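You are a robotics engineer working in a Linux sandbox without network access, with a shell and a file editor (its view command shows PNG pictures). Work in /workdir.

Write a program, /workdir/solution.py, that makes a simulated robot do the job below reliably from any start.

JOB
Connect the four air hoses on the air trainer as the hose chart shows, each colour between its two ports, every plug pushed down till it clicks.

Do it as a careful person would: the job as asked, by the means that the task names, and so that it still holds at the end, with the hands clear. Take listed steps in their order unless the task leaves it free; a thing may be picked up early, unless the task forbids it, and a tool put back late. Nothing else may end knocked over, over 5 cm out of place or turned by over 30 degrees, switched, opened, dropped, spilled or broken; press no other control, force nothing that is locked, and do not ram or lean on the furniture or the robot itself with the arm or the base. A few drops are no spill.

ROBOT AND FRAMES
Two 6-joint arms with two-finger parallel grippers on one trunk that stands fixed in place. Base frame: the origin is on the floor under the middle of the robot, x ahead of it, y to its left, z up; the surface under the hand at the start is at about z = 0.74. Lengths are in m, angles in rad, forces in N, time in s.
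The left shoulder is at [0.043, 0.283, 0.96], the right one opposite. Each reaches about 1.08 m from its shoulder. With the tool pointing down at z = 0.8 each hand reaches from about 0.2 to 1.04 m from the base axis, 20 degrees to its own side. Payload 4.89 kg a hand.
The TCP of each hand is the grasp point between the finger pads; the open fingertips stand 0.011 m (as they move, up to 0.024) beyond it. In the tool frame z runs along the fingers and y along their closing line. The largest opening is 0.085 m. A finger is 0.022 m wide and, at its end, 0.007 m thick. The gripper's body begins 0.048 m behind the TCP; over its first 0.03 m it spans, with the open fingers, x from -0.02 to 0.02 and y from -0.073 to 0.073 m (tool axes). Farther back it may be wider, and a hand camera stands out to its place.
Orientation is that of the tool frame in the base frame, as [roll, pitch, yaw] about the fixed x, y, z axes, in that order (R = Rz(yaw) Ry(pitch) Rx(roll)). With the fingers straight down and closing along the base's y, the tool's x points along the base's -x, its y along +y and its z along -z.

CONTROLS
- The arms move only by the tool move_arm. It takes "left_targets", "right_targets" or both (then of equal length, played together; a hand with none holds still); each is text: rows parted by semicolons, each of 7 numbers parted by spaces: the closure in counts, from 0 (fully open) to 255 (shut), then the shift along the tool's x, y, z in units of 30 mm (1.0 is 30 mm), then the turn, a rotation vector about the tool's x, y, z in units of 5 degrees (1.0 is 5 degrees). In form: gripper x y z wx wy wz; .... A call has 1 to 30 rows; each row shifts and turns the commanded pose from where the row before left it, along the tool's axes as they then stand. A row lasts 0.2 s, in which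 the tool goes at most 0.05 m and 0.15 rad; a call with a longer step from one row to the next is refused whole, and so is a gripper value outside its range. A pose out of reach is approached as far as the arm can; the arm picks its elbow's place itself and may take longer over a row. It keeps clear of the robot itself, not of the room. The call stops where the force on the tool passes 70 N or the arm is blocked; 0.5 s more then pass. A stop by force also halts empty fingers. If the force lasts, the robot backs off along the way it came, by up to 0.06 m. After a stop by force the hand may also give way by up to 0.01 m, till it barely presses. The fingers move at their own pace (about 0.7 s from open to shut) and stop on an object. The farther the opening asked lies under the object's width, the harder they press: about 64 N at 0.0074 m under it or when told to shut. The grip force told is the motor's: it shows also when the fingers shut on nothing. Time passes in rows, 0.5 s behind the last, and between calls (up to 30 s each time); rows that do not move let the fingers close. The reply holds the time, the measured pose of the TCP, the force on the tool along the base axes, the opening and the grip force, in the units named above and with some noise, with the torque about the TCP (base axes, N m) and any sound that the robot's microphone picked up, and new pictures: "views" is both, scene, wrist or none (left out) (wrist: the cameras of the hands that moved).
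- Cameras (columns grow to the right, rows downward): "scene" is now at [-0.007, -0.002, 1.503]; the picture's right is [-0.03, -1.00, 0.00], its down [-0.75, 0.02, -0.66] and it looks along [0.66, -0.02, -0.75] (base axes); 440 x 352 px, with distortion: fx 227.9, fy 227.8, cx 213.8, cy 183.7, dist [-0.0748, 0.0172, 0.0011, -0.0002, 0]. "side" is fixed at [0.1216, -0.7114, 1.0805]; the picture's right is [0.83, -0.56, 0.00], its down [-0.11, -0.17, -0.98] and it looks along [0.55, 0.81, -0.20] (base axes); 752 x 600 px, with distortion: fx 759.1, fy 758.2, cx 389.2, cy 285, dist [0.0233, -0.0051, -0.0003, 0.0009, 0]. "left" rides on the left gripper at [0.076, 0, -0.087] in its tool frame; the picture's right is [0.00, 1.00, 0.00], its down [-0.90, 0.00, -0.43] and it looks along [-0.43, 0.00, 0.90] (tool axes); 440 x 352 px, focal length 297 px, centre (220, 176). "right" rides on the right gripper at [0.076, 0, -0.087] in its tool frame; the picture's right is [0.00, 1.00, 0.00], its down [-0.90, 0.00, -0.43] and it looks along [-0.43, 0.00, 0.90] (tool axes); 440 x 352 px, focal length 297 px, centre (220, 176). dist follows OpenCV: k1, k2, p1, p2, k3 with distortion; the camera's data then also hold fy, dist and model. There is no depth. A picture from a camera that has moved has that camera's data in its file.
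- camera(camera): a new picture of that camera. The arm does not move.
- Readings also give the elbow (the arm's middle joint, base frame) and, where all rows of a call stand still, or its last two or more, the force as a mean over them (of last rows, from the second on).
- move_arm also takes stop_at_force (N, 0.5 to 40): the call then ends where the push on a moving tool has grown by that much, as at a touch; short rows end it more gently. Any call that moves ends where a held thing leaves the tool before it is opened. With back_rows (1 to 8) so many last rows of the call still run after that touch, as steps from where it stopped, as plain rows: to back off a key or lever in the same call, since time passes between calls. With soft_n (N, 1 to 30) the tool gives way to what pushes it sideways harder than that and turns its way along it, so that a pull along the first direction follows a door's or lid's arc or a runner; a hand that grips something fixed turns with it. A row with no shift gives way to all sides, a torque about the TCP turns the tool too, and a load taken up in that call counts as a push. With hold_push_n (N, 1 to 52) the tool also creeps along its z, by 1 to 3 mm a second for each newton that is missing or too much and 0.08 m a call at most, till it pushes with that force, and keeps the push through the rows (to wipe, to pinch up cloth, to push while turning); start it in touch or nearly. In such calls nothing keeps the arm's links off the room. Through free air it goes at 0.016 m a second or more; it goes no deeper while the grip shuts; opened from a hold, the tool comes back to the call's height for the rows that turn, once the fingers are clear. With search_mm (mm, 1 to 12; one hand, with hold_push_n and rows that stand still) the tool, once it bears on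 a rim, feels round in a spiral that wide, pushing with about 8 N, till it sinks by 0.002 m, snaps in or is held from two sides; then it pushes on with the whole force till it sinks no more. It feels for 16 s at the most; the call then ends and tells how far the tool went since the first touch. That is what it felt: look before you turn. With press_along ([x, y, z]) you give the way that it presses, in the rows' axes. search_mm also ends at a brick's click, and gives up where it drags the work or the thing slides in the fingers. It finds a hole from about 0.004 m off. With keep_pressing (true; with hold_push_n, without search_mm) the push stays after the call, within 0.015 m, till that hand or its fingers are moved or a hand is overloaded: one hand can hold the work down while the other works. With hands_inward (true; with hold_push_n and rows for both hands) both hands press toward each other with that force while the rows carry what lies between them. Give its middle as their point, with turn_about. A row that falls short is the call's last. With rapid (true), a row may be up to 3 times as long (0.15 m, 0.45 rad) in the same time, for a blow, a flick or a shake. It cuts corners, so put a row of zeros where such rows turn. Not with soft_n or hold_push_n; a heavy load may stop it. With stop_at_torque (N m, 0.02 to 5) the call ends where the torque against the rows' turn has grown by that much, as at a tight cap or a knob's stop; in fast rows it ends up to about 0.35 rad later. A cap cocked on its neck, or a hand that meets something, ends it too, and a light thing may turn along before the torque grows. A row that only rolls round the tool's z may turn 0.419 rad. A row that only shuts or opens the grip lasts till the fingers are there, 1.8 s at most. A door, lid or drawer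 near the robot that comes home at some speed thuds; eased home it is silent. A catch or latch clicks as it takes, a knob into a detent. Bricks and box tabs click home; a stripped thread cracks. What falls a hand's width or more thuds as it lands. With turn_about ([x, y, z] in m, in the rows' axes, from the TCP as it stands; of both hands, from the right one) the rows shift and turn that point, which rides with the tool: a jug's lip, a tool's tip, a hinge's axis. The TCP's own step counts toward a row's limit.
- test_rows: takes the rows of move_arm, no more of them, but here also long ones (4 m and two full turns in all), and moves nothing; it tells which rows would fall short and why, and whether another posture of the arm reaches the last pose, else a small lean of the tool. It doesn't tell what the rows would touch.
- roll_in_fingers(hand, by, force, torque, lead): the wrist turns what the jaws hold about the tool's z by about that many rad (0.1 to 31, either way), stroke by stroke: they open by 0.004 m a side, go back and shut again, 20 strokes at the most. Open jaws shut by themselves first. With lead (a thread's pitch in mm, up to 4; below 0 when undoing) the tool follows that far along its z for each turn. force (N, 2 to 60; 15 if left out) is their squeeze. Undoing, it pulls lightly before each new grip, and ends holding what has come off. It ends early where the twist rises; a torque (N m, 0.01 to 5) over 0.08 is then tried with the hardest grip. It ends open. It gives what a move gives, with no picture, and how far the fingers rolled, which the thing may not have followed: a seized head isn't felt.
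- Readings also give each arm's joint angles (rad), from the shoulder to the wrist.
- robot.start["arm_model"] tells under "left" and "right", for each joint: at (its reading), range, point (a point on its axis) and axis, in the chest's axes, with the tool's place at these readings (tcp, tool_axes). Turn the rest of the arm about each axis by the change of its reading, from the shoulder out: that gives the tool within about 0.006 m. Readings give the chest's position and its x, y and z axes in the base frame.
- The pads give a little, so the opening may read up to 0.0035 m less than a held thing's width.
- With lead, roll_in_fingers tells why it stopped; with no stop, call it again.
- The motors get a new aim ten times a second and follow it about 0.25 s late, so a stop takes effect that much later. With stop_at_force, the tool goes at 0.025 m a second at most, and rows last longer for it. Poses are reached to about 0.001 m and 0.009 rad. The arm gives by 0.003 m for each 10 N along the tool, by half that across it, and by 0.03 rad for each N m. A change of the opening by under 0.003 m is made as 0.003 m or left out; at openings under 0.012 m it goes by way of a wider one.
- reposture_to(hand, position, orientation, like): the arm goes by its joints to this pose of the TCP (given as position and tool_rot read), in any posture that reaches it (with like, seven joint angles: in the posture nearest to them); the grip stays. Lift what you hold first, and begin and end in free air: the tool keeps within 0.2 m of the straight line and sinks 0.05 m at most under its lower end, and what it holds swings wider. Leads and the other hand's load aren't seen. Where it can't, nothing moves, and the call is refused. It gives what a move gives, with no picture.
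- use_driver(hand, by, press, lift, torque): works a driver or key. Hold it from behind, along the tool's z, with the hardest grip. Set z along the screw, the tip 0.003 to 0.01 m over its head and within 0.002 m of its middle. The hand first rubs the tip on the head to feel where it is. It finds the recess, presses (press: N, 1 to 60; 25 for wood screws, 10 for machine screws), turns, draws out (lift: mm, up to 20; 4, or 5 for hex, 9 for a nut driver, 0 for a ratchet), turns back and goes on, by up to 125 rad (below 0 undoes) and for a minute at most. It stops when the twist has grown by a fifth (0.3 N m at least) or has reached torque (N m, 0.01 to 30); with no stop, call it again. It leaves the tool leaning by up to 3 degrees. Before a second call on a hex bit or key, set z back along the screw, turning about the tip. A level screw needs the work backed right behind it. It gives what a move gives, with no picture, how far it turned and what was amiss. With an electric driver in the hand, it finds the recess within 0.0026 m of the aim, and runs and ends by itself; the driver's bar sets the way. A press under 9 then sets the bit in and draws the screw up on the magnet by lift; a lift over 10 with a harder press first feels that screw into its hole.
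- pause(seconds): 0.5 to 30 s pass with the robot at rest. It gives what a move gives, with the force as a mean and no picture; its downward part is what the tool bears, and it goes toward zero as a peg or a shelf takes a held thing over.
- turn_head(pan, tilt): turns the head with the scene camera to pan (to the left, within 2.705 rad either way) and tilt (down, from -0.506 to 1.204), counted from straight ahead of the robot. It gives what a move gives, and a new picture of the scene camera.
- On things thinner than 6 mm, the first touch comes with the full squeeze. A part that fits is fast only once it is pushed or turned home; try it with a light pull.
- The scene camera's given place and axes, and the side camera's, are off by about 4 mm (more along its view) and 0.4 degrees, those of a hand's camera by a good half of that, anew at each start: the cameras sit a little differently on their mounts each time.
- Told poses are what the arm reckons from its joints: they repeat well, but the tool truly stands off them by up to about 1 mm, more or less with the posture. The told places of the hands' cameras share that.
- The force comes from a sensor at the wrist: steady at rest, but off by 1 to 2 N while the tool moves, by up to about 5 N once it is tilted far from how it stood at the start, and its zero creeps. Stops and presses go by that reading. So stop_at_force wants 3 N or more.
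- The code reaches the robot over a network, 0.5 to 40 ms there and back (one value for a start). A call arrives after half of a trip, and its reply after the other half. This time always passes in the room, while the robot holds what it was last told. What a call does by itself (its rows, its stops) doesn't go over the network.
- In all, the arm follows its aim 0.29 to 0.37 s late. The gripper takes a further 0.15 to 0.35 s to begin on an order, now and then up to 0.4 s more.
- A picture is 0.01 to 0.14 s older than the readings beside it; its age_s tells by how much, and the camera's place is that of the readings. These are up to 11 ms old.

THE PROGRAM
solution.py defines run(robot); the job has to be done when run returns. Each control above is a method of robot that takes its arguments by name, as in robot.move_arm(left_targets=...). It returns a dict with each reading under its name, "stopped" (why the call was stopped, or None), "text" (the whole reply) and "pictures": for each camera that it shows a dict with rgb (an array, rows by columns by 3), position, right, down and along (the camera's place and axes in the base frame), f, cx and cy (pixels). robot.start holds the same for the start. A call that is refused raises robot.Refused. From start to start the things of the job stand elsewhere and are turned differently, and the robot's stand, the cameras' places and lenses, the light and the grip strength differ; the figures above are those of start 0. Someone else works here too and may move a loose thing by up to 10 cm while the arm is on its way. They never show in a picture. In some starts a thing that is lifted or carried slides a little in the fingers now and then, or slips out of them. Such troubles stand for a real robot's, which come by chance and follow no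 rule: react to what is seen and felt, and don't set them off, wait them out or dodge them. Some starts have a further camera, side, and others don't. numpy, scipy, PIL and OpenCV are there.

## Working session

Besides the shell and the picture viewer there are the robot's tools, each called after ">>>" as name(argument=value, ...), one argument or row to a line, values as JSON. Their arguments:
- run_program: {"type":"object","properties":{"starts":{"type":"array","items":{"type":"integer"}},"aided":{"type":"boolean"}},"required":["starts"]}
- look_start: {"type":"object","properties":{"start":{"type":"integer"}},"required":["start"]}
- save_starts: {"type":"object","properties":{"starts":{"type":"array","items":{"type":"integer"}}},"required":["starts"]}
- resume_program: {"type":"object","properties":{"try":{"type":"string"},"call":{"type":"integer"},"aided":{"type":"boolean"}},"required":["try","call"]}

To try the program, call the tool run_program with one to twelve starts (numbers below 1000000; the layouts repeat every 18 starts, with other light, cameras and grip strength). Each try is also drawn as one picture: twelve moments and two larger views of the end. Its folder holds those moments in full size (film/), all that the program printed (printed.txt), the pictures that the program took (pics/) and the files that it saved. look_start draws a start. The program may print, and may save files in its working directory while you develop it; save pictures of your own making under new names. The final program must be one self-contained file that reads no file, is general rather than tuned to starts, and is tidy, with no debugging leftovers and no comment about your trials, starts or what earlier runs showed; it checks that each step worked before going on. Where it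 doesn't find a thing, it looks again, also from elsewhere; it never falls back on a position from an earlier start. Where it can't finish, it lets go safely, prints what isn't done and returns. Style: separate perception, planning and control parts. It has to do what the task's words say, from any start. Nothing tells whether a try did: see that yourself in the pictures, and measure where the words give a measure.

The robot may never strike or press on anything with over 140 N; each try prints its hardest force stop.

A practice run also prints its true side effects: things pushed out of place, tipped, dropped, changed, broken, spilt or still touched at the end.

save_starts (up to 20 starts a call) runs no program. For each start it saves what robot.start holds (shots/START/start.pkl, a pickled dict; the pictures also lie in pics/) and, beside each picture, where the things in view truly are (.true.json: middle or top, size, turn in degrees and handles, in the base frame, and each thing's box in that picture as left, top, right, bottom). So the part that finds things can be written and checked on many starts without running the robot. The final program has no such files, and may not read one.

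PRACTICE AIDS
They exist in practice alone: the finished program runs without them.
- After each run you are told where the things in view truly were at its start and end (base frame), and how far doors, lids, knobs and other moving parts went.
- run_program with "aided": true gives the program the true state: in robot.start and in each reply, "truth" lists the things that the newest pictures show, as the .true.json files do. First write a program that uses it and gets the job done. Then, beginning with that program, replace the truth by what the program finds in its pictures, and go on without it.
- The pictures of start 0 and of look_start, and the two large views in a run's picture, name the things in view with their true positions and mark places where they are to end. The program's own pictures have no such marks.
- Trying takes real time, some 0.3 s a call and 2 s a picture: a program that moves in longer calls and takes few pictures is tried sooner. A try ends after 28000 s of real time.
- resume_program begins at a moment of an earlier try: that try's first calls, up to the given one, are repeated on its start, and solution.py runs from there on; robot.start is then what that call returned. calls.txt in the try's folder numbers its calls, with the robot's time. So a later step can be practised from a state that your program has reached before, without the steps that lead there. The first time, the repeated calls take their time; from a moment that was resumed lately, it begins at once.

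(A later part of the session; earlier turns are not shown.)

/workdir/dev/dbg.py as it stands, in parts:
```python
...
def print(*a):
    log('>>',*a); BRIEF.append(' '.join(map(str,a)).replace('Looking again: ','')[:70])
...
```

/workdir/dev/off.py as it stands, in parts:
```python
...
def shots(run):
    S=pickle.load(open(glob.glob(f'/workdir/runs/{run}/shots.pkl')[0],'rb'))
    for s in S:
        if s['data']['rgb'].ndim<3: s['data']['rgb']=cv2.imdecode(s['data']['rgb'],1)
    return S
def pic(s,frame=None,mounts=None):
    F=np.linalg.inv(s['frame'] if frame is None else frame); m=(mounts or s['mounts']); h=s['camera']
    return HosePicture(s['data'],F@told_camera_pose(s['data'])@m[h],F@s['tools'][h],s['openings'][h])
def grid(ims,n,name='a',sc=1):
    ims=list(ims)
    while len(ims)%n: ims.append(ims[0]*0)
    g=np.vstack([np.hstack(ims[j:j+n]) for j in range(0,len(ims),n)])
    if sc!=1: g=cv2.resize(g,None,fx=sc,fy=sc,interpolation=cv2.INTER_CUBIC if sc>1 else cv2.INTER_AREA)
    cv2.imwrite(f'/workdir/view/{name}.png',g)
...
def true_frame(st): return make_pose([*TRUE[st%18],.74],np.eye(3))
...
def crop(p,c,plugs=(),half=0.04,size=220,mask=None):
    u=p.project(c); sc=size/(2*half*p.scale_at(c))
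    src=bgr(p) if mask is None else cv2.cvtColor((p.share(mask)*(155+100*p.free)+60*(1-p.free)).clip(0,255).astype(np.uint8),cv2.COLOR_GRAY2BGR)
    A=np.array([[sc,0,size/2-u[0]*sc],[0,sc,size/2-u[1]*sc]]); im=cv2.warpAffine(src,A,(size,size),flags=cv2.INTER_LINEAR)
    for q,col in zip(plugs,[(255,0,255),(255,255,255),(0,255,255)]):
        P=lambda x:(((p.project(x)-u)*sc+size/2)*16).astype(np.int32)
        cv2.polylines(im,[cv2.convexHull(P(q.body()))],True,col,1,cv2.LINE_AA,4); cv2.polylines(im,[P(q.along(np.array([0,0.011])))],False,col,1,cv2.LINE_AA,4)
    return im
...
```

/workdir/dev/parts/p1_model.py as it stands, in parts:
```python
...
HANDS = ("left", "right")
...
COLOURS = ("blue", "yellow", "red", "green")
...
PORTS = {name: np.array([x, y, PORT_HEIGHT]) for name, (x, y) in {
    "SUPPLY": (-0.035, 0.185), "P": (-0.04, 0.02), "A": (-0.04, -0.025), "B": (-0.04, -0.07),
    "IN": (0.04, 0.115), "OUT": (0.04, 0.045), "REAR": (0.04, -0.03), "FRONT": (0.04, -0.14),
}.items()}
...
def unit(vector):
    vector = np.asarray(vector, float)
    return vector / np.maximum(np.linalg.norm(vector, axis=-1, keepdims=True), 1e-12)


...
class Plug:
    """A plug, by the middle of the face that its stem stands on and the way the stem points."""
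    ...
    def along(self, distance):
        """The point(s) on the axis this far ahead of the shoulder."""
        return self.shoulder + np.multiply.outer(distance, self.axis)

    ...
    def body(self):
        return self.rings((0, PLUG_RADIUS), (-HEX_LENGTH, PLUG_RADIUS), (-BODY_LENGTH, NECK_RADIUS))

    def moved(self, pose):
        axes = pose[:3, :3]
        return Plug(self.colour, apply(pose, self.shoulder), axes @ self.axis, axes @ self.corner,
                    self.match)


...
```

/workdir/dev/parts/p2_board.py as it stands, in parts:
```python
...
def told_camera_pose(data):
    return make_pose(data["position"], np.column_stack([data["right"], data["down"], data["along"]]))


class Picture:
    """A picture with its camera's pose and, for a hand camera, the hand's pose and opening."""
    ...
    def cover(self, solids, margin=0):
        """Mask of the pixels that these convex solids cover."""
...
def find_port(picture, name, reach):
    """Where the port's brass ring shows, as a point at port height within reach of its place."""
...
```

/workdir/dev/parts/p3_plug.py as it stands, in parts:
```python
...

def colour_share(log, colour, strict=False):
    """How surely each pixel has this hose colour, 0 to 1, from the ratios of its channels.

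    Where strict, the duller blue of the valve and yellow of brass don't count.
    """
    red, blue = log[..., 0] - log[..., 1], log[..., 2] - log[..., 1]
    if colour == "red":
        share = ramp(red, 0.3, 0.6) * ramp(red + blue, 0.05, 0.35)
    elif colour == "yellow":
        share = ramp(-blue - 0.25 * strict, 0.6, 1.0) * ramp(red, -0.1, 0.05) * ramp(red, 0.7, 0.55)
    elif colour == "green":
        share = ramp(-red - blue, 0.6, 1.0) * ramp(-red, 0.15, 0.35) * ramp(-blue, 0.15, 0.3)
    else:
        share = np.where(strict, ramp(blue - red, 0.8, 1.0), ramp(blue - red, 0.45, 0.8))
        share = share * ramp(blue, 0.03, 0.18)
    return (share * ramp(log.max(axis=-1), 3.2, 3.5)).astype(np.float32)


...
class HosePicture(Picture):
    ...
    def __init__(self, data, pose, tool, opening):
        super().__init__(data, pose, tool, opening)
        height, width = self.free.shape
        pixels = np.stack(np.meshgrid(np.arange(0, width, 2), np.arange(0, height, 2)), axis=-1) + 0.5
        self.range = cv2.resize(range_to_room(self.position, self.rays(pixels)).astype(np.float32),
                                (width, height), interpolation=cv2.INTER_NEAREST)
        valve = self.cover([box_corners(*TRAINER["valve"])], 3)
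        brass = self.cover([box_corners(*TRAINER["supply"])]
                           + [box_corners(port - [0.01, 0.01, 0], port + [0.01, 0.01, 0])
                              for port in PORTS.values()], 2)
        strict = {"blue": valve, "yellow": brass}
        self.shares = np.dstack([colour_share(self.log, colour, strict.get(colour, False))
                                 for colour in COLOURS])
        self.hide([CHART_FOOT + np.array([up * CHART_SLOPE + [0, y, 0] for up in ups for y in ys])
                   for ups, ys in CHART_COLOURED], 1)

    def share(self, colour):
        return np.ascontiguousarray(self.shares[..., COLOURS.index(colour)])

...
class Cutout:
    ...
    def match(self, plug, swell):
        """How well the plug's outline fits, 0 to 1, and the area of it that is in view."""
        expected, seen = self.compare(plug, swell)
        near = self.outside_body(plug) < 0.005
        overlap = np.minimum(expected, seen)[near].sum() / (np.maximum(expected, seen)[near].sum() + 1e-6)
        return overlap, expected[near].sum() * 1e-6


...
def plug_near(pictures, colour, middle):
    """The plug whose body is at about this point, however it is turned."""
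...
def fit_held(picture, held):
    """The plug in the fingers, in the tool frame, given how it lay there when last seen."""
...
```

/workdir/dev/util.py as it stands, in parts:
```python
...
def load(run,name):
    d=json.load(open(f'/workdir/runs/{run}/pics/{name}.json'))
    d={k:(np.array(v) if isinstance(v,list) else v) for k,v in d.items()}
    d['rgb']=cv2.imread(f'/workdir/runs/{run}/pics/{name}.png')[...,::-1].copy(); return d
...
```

View /workdir/runs/008_start0/film.png

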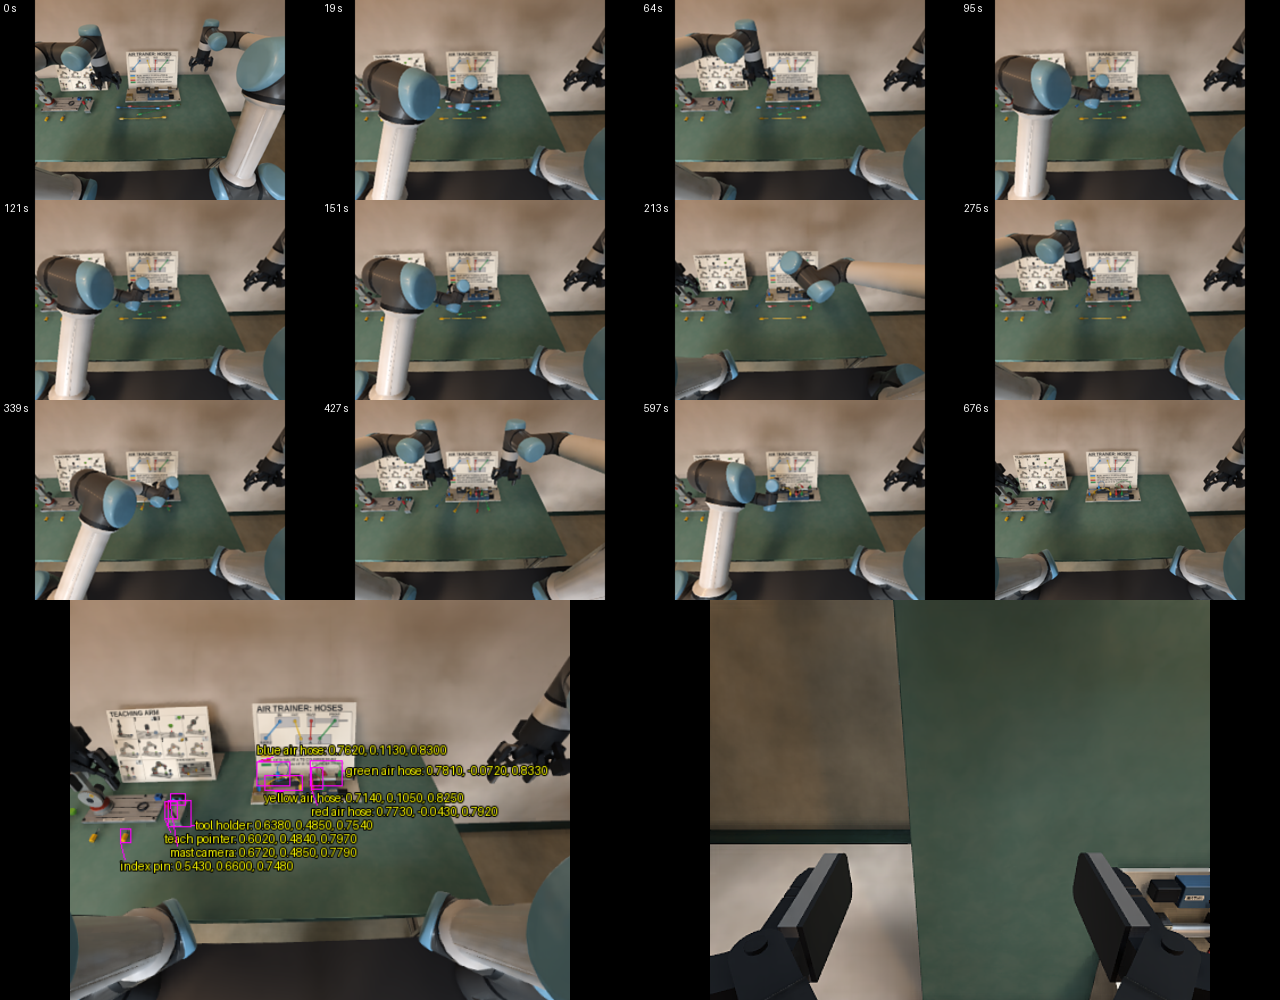

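```bash
cd /workdir/dev; cat t14.py t11.py; ls ../runs/008_start0 ../runs/008_start0/film | head -40; grep -v '      z' ../runs/008_start0/log.txt | cut -c1-170 | head -60; nproc
```

```text
from off import *
S=shots('008_start0'); ims=[]
for c,idx,mid in (('blue',(12,13,14),(-.1315,.2616,.0075)),('yellow',(36,37,38),(-.2368,.2195,.008)),('red',(44,45,46),(-.123,.174,.0075)),('green',(52,53,54),(-.1556,-.1145,.011))):
    ps=[pic(S[i]) for i in idx]; q=plug_near(ps[:2],c,np.array(mid)); print(c,q.match,q.shoulder,q.axis)
    for p in ps: ims+=[crop(p,q.middle,[q],0.035),crop(p,q.middle,[q],0.035,mask=c)]
grid(ims,6)
from off import *
import re
run=sys.argv[1]; S=shots(run)
ims=[]
for l in open(glob.glob(f'/workdir/runs/{run}/log.txt')[0]):
    m=re.match(r'\s*[\d.]+ #(\d+) fit_held -> <(\w+) S\[(.*?)\] a\[(.*?)\]',l)
    if m and 'insert' in S[int(m[1])-1]['tag']:
        i=int(m[1])-1; p=pic(S[i]); q=Plug(m[2],np.array(m[3].split(),float)/1000,unit(np.array(m[4].split(),float))).moved(p.tool)
        a=crop(p,q.along(0.0),[q],0.04); cv2.putText(a,str(i),(5,20),0,0.6,(255,0,255),2)
        name=min(PORTS,key=lambda n:np.linalg.norm(PORTS[n]-q.shoulder)); r=find_port(p,name,0.004)
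        print(i,name,None if r is None else ((r-PORTS[name])*1000).round(1))
        ims+=[a,crop(p,q.along(0.0),[q],0.04,mask=q.colour)]
grid(ims,6)
../runs/008_start0:
calls.txt
film
film.png
log.txt
pics
printed.txt
shots.pkl
solution.py

../runs/008_start0/film:
00_0s.png
01_19s.png
02_64s.png
03_95s.png
04_121s.png
05_151s.png
06_213s.png
07_275s.png
08_339s.png
09_427s.png
10_597s.png
11_676s.png
  55.7 #12 loose_plugs blue -> (<blue S[-130.6  273.3    7.6] a[0.05 1.   0.  ] m0.92>, <blue S[-149.6  -45.6    8.6] a[-0.06 -1.   -0.  ] m0.88>)
  55.7 #12 plan <blue S[-130.6  273.3    7.6] a[0.05 1.   0.  ] m0.92> -> (0.000, left, <grip out[-0.05  0.    1.  ] lean42 d6.0 o27 c0.0>)
  55.7 #12 plan <blue S[-149.6  -45.6    8.6] a[-0.06 -1.   -0.  ] m0.88> -> (8.861, left, <grip out[-0.05  0.    1.  ] lean42 d6.0 o23 c8.9>)
  55.7 #12 loose_plugs yellow -> (<yellow S[-231.3  -88.6    8.1] a[ 0. -1.  0.] m0.88>, <yellow S[-236.3  233.6    8.3] a[-0.02  1.    0.  ] m0.87>)
  55.7 #12 plan <yellow S[-231.3  -88.6    8.1] a[ 0. -1.  0.] m0.88> -> (0.000, right, <grip out[-0.05  0.    1.  ] lean42 d6.0 o27 c0.0>)
  55.7 #12 plan <yellow S[-236.3  233.6    8.3] a[-0.02  1.    0.  ] m0.87> -> (0.000, left, <grip out[-0.05 -0.    1.  ] lean42 d6.0 o27 c0.0>)
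  55.7 #12 loose_plugs red -> (<red S[-128.  -134.6    8.1] a[-0.01 -1.    0.01] m0.90>, <red S[-123.3  186.3    8. ] a[ 0.03  1.   -0.  ] m0.89>)
  55.7 #12 plan <red S[-128.  -134.6    8.1] a[-0.01 -1.    0.01] m0.90> -> (8.802, right, <grip out[-0.05  0.01  1.  ] lean42 d6.0 o23 c8.8>)
  55.7 #12 plan <red S[-123.3  186.3    8. ] a[ 0.03  1.   -0.  ] m0.89> -> (1.326, left, <grip out[ 0.16 -0.    0.99] lean42 d3.0 o27 c1.3>)
  55.7 #12 loose_plugs green -> (<green S[-117.6 -204.6    8.6] a[ 0.27 -0.96 -0.  ] m0.92>, <green S[-201.8  105.4    7.6] a[-0.26  0.97 -0.  ] m0.78>)
  55.7 #12 plan <green S[-117.6 -204.6    8.6] a[ 0.27 -0.96 -0.  ] m0.92> -> (0.000, right, <grip out[-0.05 -0.02  1.  ] lean42 d6.0 o27 c0.0>)
  55.7 #12 plan <green S[-201.8  105.4    7.6] a[-0.26  0.97 -0.  ] m0.78> -> (0.000, right, <grip out[-0.05 -0.01  1.  ] lean42 d6.0 o27 c0.0>)
  55.7 #12 choose -> (<blue S[-130.6  273.3    7.6] a[0.05 1.   0.  ] m0.92>, left)
  70.3 #14 plan <blue S[-130.5  275.6    7.3] a[0.07 1.   0.  ] m0.78> -> (0.600, left, <grip out[-0.05  0.    1.  ] lean42 d4.5 o27 c0.6>)
  77.9 #16 fit_held -> <blue S[ 4.8  0.3 34.5] a[0.66 0.01 0.75] m0.91>
  79.7 #17 fit_held -> <blue S[ 4.7  0.6 34.4] a[0.66 0.01 0.75] m0.86>
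  79.7 #17 take left <blue S[-130.5  275.6    7.3] a[0.07 1.   0.  ] m0.78> <grip out[-0.05  0.    1.  ] lean42 d4.5 o27 c0.6> -> <blue S[ 4.7  0.6 34.4] a[0.66 0.01 0.75
  95.1 #17 bring left SUPPLY -> 0.698
  95.1 #18 fit_held -> <blue S[ 5.3  1.3 34.8] a[0.66 0.04 0.75] m0.80>
 103.0 #18 press -> rim
 111.2 #18 press -> rim
 121.1 #18 press -> rim
 129.5 #18 press -> rim
 139.6 #18 press -> rim
 152.2 #18    NOTE heard: snap
 153.9 #18 press -> click
 153.9 #18 insert SUPPLY -> True
 163.7 #20 loose_plugs blue -> (<blue S[-127.2  281.3    7.7] a[-0.91  0.42 -0.  ] m0.90>)
 163.7 #20 plan <blue S[-127.2  281.3    7.7] a[-0.91  0.42 -0.  ] m0.90> -> (1.605, left, <grip out[0.08 0.17 0.98] lean50 d3.0 o27 c1.6>)
 163.7 #20 loose_plugs yellow -> (<yellow S[-231.5  -88.6    8.1] a[-0. -1.  0.] m0.87>, <yellow S[-235.7  233.7    8. ] a[-0.01  1.    0.  ] m0.86>)
 163.7 #20 plan <yellow S[-231.5  -88.6    8.1] a[-0. -1.  0.] m0.87> -> (0.000, right, <grip out[-0.05  0.    1.  ] lean42 d6.0 o27 c0.0>)
 163.7 #20 plan <yellow S[-235.7  233.7    8. ] a[-0.01  1.    0.  ] m0.86> -> (0.000, left, <grip out[-0.05 -0.    1.  ] lean42 d6.0 o27 c0.0>)
 163.7 #20 loose_plugs red -> (<red S[-128.2 -134.5    8.2] a[-0.02 -1.    0.01] m0.90>, <red S[-121.6  186.4    7.7] a[ 0.02  1.   -0.  ] m0.89>)
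 163.7 #20 plan <red S[-128.2 -134.5    8.2] a[-0.02 -1.    0.01] m0.90> -> (8.835, right, <grip out[-0.05  0.01  1.  ] lean42 d6.0 o23 c8.8>)
 163.7 #20 plan <red S[-121.6  186.4    7.7] a[ 0.02  1.   -0.  ] m0.89> -> (0.000, left, <grip out[-0.05  0.    1.  ] lean42 d6.0 o27 c0.0>)
 163.7 #20 loose_plugs green -> (<green S[-117.9 -204.8    8.5] a[ 0.27 -0.96 -0.  ] m0.92>, <green S[-201.8  105.2    7.5] a[-0.26  0.97  0.  ] m0.79>)
 163.7 #20 plan <green S[-117.9 -204.8    8.5] a[ 0.27 -0.96 -0.  ] m0.92> -> (0.000, right, <grip out[-0.05 -0.02  1.  ] lean42 d6.0 o27 c0.0>)
 163.7 #20 plan <green S[-201.8  105.2    7.5] a[-0.26  0.97  0.  ] m0.79> -> (0.000, right, <grip out[-0.05 -0.01  1.  ] lean42 d6.0 o27 c0.0>)
 163.7 #20 choose -> (<blue S[-127.2  281.3    7.7] a[-0.91  0.42 -0.  ] m0.90>, left)
 176.8 #22 plan <blue S[-128.5  282.1    7.5] a[-0.93  0.38  0.05] m0.87> -> None
 176.8 #22 >> Looking again: the fingers have no room at the blue plug.
 183.7 #24 loose_plugs blue -> (<blue S[-127.5  281.3    7.6] a[-0.9   0.43 -0.  ] m0.89>)
 183.7 #24 plan <blue S[-127.5  281.3    7.6] a[-0.9   0.43 -0.  ] m0.89> -> (1.605, left, <grip out[0.08 0.17 0.98] lean50 d3.0 o27 c1.6>)
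 183.7 #24 loose_plugs yellow -> (<yellow S[-236.3  207.4    8.1] a[-0.03 -1.    0.  ] m0.88>, <yellow S[-231.5  -88.7    8.2] a[ 0. -1.  0.] m0.86>)
 183.7 #24 plan <yellow S[-236.3  207.4    8.1] a[-0.03 -1.    0.  ] m0.88> -> (0.000, left, <grip out[-0.05  0.    1.  ] lean42 d6.0 o27 c0.0>)
 183.7 #24 plan <yellow S[-231.5  -88.7    8.2] a[ 0. -1.  0.] m0.86> -> (0.000, right, <grip out[-0.05  0.    1.  ] lean42 d6.0 o27 c0.0>)
 183.7 #24 loose_plugs red -> (<red S[-128.4 -134.6    8.3] a[-0.02 -1.    0.01] m0.91>, <red S[-122.   186.5    7.6] a[ 0.01  1.   -0.  ] m0.89>)
 183.7 #24 plan <red S[-128.4 -134.6    8.3] a[-0.02 -1.    0.01] m0.91> -> (8.820, right, <grip out[-0.05  0.01  1.  ] lean42 d6.0 o23 c8.8>)
 183.7 #24 plan <red S[-122.   186.5    7.6] a[ 0.01  1.   -0.  ] m0.89> -> (0.000, left, <grip out[-0.05  0.    1.  ] lean42 d6.0 o27 c0.0>)
 183.7 #24 loose_plugs green -> (<green S[-117.9 -205.     8.5] a[ 0.26 -0.96 -0.  ] m0.92>, <green S[-202.   105.1    7.5] a[-0.26  0.97 -0.  ] m0.79>)
 183.7 #24 plan <green S[-117.9 -205.     8.5] a[ 0.26 -0.96 -0.  ] m0.92> -> (0.000, right, <grip out[-0.05 -0.01  1.  ] lean42 d6.0 o27 c0.0>)
 183.7 #24 plan <green S[-202.   105.1    7.5] a[-0.26  0.97 -0.  ] m0.79> -> (0.000, right, <grip out[-0.05 -0.01  1.  ] lean42 d6.0 o27 c0.0>)
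 183.7 #24 choose -> (<green S[-117.9 -205.     8.5] a[ 0.26 -0.96 -0.  ] m0.92>, right)
 196.5 #26 plan <green S[-116.7 -204.1    7.9] a[ 0.27 -0.96  0.01] m0.93> -> (0.000, right, <grip out[-0.05 -0.    1.  ] lean42 d6.0 o27 c0.0>)
 204.1 #28 fit_held -> <green S[ 5.3  0.5 33.6] a[0.68 0.01 0.74] m0.86>
 206.0 #29 fit_held -> <green S[ 5.8  1.1 33.8] a[ 0.68 -0.    0.73] m0.77>
 206.0 #29 take right <green S[-116.7 -204.1    7.9] a[ 0.27 -0.96  0.01] m0.93> <grip out[-0.05 -0.    1.  ] lean42 d6.0 o27 c0.0> -> <green S[ 5.8  1.1 33.8] a[ 0.68 -0
 221.5 #29 bring right B -> -0.698
 221.5 #30 fit_held -> <green S[ 6.9  1.7 34.5] a[0.69 0.03 0.73] m0.81>
 233.9 #30    NOTE heard: snap
2
```

```bash
cd /workdir/dev; grep -n "search_mm\|hold_push" e*.py base.py | cut -c1-220; grep -il "search_mm" ../runs/*/solution.py; grep -h -i -m3 "felt\|spiral\|first touch" ../runs/00[2-9]*/printed.txt | cut -c1-300 | head; grep '      z\|press\|insert' ../runs/008_start0/log.txt | sed -n 1,45p | cut -c1-120
```

```text
e2.py:29:        rep=b.play(h,[[255,0,0,0,0,0,0]]*10,'ins',hold_push_n=45,search_mm=6,press_along=list(map(float,R.T@-Z)),views='wrist')
../runs/003_start0/solution.py
the left tool went since the first touch: [-0.0042, -0.0015, -0.0151]
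  98.4 #18       z [-48.5 172.2  83.9] F [2.5 2.5 0.1]
 100.0 #18       z [-48.8 171.8  80.6] F [1.3 3.7 8.2]
 101.5 #18       z [-49.1 171.5  80.4] F [-0.4  5.  18.2]
 103.0 #18       z [-48.7 170.8  80.8] F [2.7 3.1 1.1]
 103.0 #18 press -> rim
 106.6 #18       z [-47.8 173.8  83.3] F [ 2.2  2.4 -0.2]
 108.3 #18       z [-47.5 173.9  80.8] F [1.  3.5 8.2]
 109.7 #18       z [-47.8 173.6  80.6] F [-0.8  4.7 18.1]
 111.2 #18       z [-47.6 173.7  80.9] F [3.  2.6 1. ]
 111.2 #18 press -> rim
 114.8 #18       z [-50.8 170.5  83.8] F [2.5 2.9 0. ]
 116.5 #18       z [-51.2 170.6  80.4] F [1.5 3.7 5.8]
 118.0 #18       z [-51.5 170.4  80.2] F [-0.4  5.3 16.1]
 119.4 #18       z [-51.6 170.3  80.3] F [-1.3  4.4 26.4]
 121.1 #18       z [-51.1 170.4  80.7] F [3.2 2.8 0.8]
 121.1 #18 press -> rim
 124.9 #18       z [-45.8 174.4  82.8] F [2.3 2.5 0.2]
 126.6 #18       z [-45.8 174.3  80.7] F [0.7 3.4 8.5]
 128.0 #18       z [-46.1 174.1  80.5] F [-0.2  3.6 19.2]
 129.5 #18       z [-45.9 174.2  80.8] F [2.8 2.5 1.1]
 129.5 #18 press -> rim
 133.3 #18       z [-52.7 170.4  83.4] F [2.6 2.8 0. ]
 135.0 #18       z [-52.4 170.2  80.7] F [0.7 3.7 7.8]
 136.4 #18       z [-52.6 169.7  80.5] F [-0.1  4.4 16.1]
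 137.9 #18       z [-53.  169.7  80.2] F [ 1.5  5.9 26.5]
 139.6 #18       z [-52.5 169.8  80.7] F [3.2 2.8 1.1]
 139.6 #18 press -> rim
 143.2 #18       z [-50.4 173.7  83.8] F [2.5 2.7 0. ]
 144.9 #18       z [-50.1 173.2  79.2] F [1.8 2.9 4.6]
 146.3 #18       z [-50.3 173.2  77.3] F [ 0.6  4.3 11.7]
 147.8 #18       z [-50.6 173.1  75.6] F [ 2.4  2.8 17.1]
 149.3 #18       z [-50.8 172.8  73.8] F [-0.2  3.8 24.5]
 150.7 #18       z [-51.2 172.5  73.5] F [ 0.3  4.7 33.3]
 152.2 #18       z [-51.2 172.5  69.3] F [ 1.7  3.1 34.4]
 153.9 #18       z [-50.3 172.6  69.8] F [6.4 2.8 1.1]
 153.9 #18 press -> click
 153.9 #18 insert SUPPLY -> True
 224.9 #30       z [-54.8 -59.1  84. ] F [ 1.6 -1.9  0.7]
 226.5 #30       z [-54.5 -57.9  79. ] F [4.3 0.8 4.3]
 228.0 #30       z [-54.5 -57.8  76.9] F [ 1.3 -0.6 10.4]
 229.5 #30       z [-54.5 -57.7  75.2] F [ 1.8 -1.1 17.4]
 230.9 #30       z [-54.9 -57.3  73.7] F [-1.3 -1.4 24. ]
 232.4 #30       z [-55.3 -57.1  73.4] F [-0.9 -4.1 33.2]
 233.9 #30       z [-55.  -57.7  69.4] F [ 0.4 -2.6 34.3]
 235.5 #30       z [-54.3 -57.9  69.9] F [ 5.2 -1.8  3.4]
```

```bash
cd /workdir/dev; cat > t15.py <<'E'
from off import *
S=shots('008_start0')
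for c,idx,mid in (('blue',(12,13,14),(-.1315,.2616,.0075)),('yellow',(36,37,38),(-.2368,.2195,.008)),('red',(44,45,46),(-.123,.174,.0075)),('green',(52,53,54),(-.1556,-.1145,.011))):
    ps=[pic(S[i]) for i in idx]; q=plug_near(ps[:2],c,np.array(mid))
    for p in ps:
        m=cv2.erode(p.cover([q.body()]).astype(np.uint8),np.ones((5,5)))>0
        px=p.rgb[m]; sh=p.share(c)[m]; o=np.argsort(px.sum(1))
        print(c,[ (tuple(int(v) for v in px[o[int(k*(len(o)-1))]]),round(float(sh[o[int(k*(len(o)-1))]]),1)) for k in (0.05,0.3,0.6,0.8,0.97)])
E
python3 t15.py
```

```text
blue [((33, 80, 124), 1.0), ((36, 84, 128), 1.0), ((115, 169, 232), 0.6), ((119, 173, 237), 0.6), ((127, 177, 236), 0.4)]
blue [((16, 55, 87), 1.0), ((23, 67, 108), 1.0), ((25, 68, 109), 1.0), ((42, 112, 182), 1.0), ((45, 115, 183), 1.0)]
blue [((24, 69, 99), 1.0), ((29, 98, 151), 1.0), ((55, 108, 150), 1.0), ((61, 136, 199), 1.0), ((59, 147, 223), 1.0)]
yellow [((171, 128, 19), 1.0), ((189, 140, 20), 1.0), ((234, 203, 118), 0.0), ((254, 237, 152), 0.0), ((254, 238, 154), 0.0)]
yellow [((101, 74, 26), 0.7), ((148, 111, 11), 1.0), ((152, 114, 14), 1.0), ((206, 176, 38), 1.0), ((216, 184, 44), 1.0)]
yellow [((122, 84, 6), 1.0), ((179, 130, 11), 1.0), ((209, 152, 27), 1.0), ((213, 160, 28), 1.0), ((250, 206, 55), 1.0)]
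red [((132, 34, 29), 1.0), ((137, 34, 30), 1.0), ((206, 128, 133), 0.5), ((209, 133, 140), 0.4), ((219, 135, 141), 0.5)]
red [((103, 23, 17), 1.0), ((139, 32, 27), 1.0), ((146, 33, 28), 1.0), ((187, 59, 57), 1.0), ((199, 60, 58), 1.0)]
red [((98, 26, 22), 1.0), ((153, 32, 28), 1.0), ((164, 43, 34), 1.0), ((177, 48, 44), 1.0), ((193, 64, 61), 1.0)]
green [((24, 83, 36), 1.0), ((34, 116, 57), 1.0), ((34, 121, 59), 1.0), ((33, 128, 63), 1.0), ((42, 142, 78), 1.0)]
green [((11, 49, 20), 1.0), ((18, 53, 28), 1.0), ((77, 129, 74), 1.0), ((80, 130, 75), 0.9), ((82, 134, 77), 1.0)]
green [((14, 51, 24), 1.0), ((26, 97, 43), 1.0), ((49, 127, 68), 1.0), ((50, 128, 70), 1.0), ((53, 130, 71), 1.0)]
```

```bash
cd /workdir/dev; cat > t16.py <<'E'
from off import *
# background false positives with degloss, over all saved starts (hand cameras)
for floor in (1000,55,45):
  out=[]
  for st in range(18):
    start=pickle.load(open(f'/workdir/shots/{st}/start.pkl','rb')); F=np.linalg.inv(true_frame(st))
    for h in HANDS:
        d=start['pictures'][h]; p=Picture(d,F@told_camera_pose(d))
        rgb=p.rgb; gl=np.maximum(rgb.min(-1,keepdims=True)-floor,0); lg=np.log(rgb-gl+6)
        bright=(rgb.min(-1)>90)
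        sh=np.dstack([colour_share(lg,c) for c in COLOURS])
        out.append([(sh[...,i][bright]>0.3).mean()*100 if bright.sum()>500 else 0 for i in range(4)])
        if floor==1000 and bright.sum()>3000: print(st,h,np.median(rgb[rgb.min(-1)>np.percentile(rgb.min(-1),97)],axis=0),end='; ')
  print('\n',floor,np.max(out,0),np.mean(out,0))
E
python3 t16.py
```

```text
0 left [220.116  209.3626 195.5186]; 0 right [215.7634 212.8987 205.1656]; 1 left [251.561  232.4996 212.665 ]; 1 right [253.5951 244.3244 220.4083]; 2 left [201.4919 187.6793 169.355 ]; 2 right [214.4415 206.8939 191.6427]; 3 left [251.1057 244.6774 232.5019]; 3 right [254.6899 254.2805 239.1145]; 4 left [231.224  204.8298 182.7023]; 4 right [244.3083 220.6158 200.6664]; 5 left [189.5195 179.0146 164.1844]; 5 right [227.2711 207.0572 181.7666]; 6 left [232.0852 214.7898 201.7369]; 6 right [206.6801 199.2261 188.3327]; 7 left [250.559  235.0324 215.1333]; 7 right [230.1402 213.6581 198.6469]; 8 left [211.457  197.0621 179.7296]; 8 right [182.0829 169.8428 153.5591]; 9 left [253.9401 234.5598 207.9338]; 9 right [238.7968 220.9747 203.4415]; 10 left [202.1019 180.9084 162.6865]; 10 right [249.8431 217.2356 199.7337]; 11 left [191.4389 169.9479 146.7626]; 11 right [236.3189 212.901  187.3046]; 12 left [195.6442 179.6807 163.9039]; 12 right [244.9049 222.5011 200.0716]; 13 left [210.6253 184.0209 169.4735]; 13 right [223.7318 208.061  196.9841]; 14 left [231.8513 216.9531 199.3738]; 14 right [238.9146 226.7994 213.8244]; 15 left [247.2409 224.097  201.3704]; 15 right [213.4999 189.1458 167.5581]; 16 left [219.0381 195.7424 175.6144]; 16 right [211.8715 189.4121 168.3656]; 17 left [233.9683 227.5354 214.3891]; 17 right [236.3713 226.9291 210.5884]; 
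 1000 [0.6192 0.1169 0.4932 0.6345] [0.0958 0.0135 0.0963 0.0962]

 55 [1.2567 1.0527 0.7731 0.7836] [0.2103 0.1565 0.1725 0.1507]

 45 [1.5226 1.0709 0.7997 0.8031] [0.2592 0.2215 0.1907 0.1694]
```

```bash
cd /workdir/dev; python3 - <<'E'
import re
p='parts/p3_plug.py'; s=open(p).read()
s=s.replace('''def colour_share(log, colour, strict=False):''','''def matte_log(rgb):
    """The logarithm of a picture with the lamp's warm gloss taken off."""
    gloss = np.array([1.0, 0.94, 0.88], np.float32)
    return np.log(rgb - gloss * np.maximum(((rgb - 50) / gloss).min(axis=-1, keepdims=True), 0) + 6)


def colour_share(log, colour, strict=False):''')
s=s.replace('''        self.shares = np.dstack([colour_share(self.log, colour, strict.get(colour, False))
                                 for colour in COLOURS])''','''        matte = matte_log(self.rgb)
        self.shares = np.dstack([colour_share(matte, colour, strict.get(colour, False)) for colour in COLOURS])''')
open(p,'w').write(s)
E
cat > t17.py <<'E'
from off import *
import re
ims=[]
for run in sys.argv[1:]:
  S=shots(run); prev=None
  for l in open(glob.glob(f'/workdir/runs/{run}/log.txt')[0]):
    m=re.match(r'\s*[\d.]+ #(\d+) fit_held -> <(\w+) S\[(.*?)\] a\[(.*?)\] m(.*?)>',l)
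    if not m: continue
    i=int(m[1])-1; q=Plug(m[2],np.array(m[3].split(),float)/1000,unit(np.array(m[4].split(),float)))
    if 'insert' in S[i]['tag']:
        p=pic(S[i]); n=fit_held(p,prev)
        name=min(PORTS,key=lambda k:np.linalg.norm(PORTS[k]-n.moved(p.tool).shoulder)); r=find_port(p,name,0.004)
        print(i,S[i]['camera'],name,'old',m[3],m[4],m[5],'new',(n.shoulder*1000).round(1),n.axis.round(2),round(n.match,2),None if r is None else ((r-PORTS[name])@p.tool[:3,1]*1000).round(1))
        w=n.moved(p.tool); a=crop(p,w.along(0.0),[w],0.04,200); cv2.putText(a,str(i),(5,20),0,0.6,(255,0,255),2)
        ims+=[a,crop(p,w.along(0.0),[w],0.04,200,mask=q.colour)]
    else: prev=q
grid(ims,6)
E
python3 t17.py 008_start0 008_start4
```

```text
17 left SUPPLY old  5.3  1.3 34.8 0.66 0.04 0.75 0.80 new [ 5.3  1.3 34.8] [0.66 0.04 0.75] 0.79 0.3
29 right B old  6.9  1.7 34.5 0.69 0.03 0.73 0.81 new [ 6.9  1.7 34.5] [0.69 0.03 0.72] 0.81 -0.3
41 left P old  5.5  2.6 34.5 0.67 0.   0.74 0.68 new [ 5.5  2.4 34.5] [ 0.67 -0.02  0.74] 0.68 -0.6
49 left A old  4.1  0.6 34.1 0.66 0.   0.75 0.95 new [ 4.   0.7 34.1] [0.66 0.01 0.75] 0.95 -0.3
57 right FRONT old  5.4 -0.3 33.2  0.66 -0.04  0.75 0.89 new [ 5.4 -0.2 33.2] [ 0.66 -0.04  0.75] 0.89 0.4
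65 right REAR old 10.6 -2.4 37.3  0.68 -0.05  0.73 0.68 new [10.6 -2.2 37.3] [ 0.68 -0.05  0.73] 0.68 -0.4
78 left IN old  7.6  0.2 35.9  0.75 -0.03  0.66 0.91 new [ 7.7  0.2 36. ] [ 0.75 -0.03  0.66] 0.92 0.3
17 right SUPPLY old  5.8 -1.1 35.1  0.67 -0.03  0.74 0.83 new [ 5.8 -1.  35.1] [ 0.67 -0.03  0.74] 0.84 -0.9
31 right B old  6.2 -1.7 35.2  0.68 -0.02  0.73 0.76 new [ 6.2 -1.5 35.3] [ 0.68 -0.02  0.73] 0.76 -0.1
```

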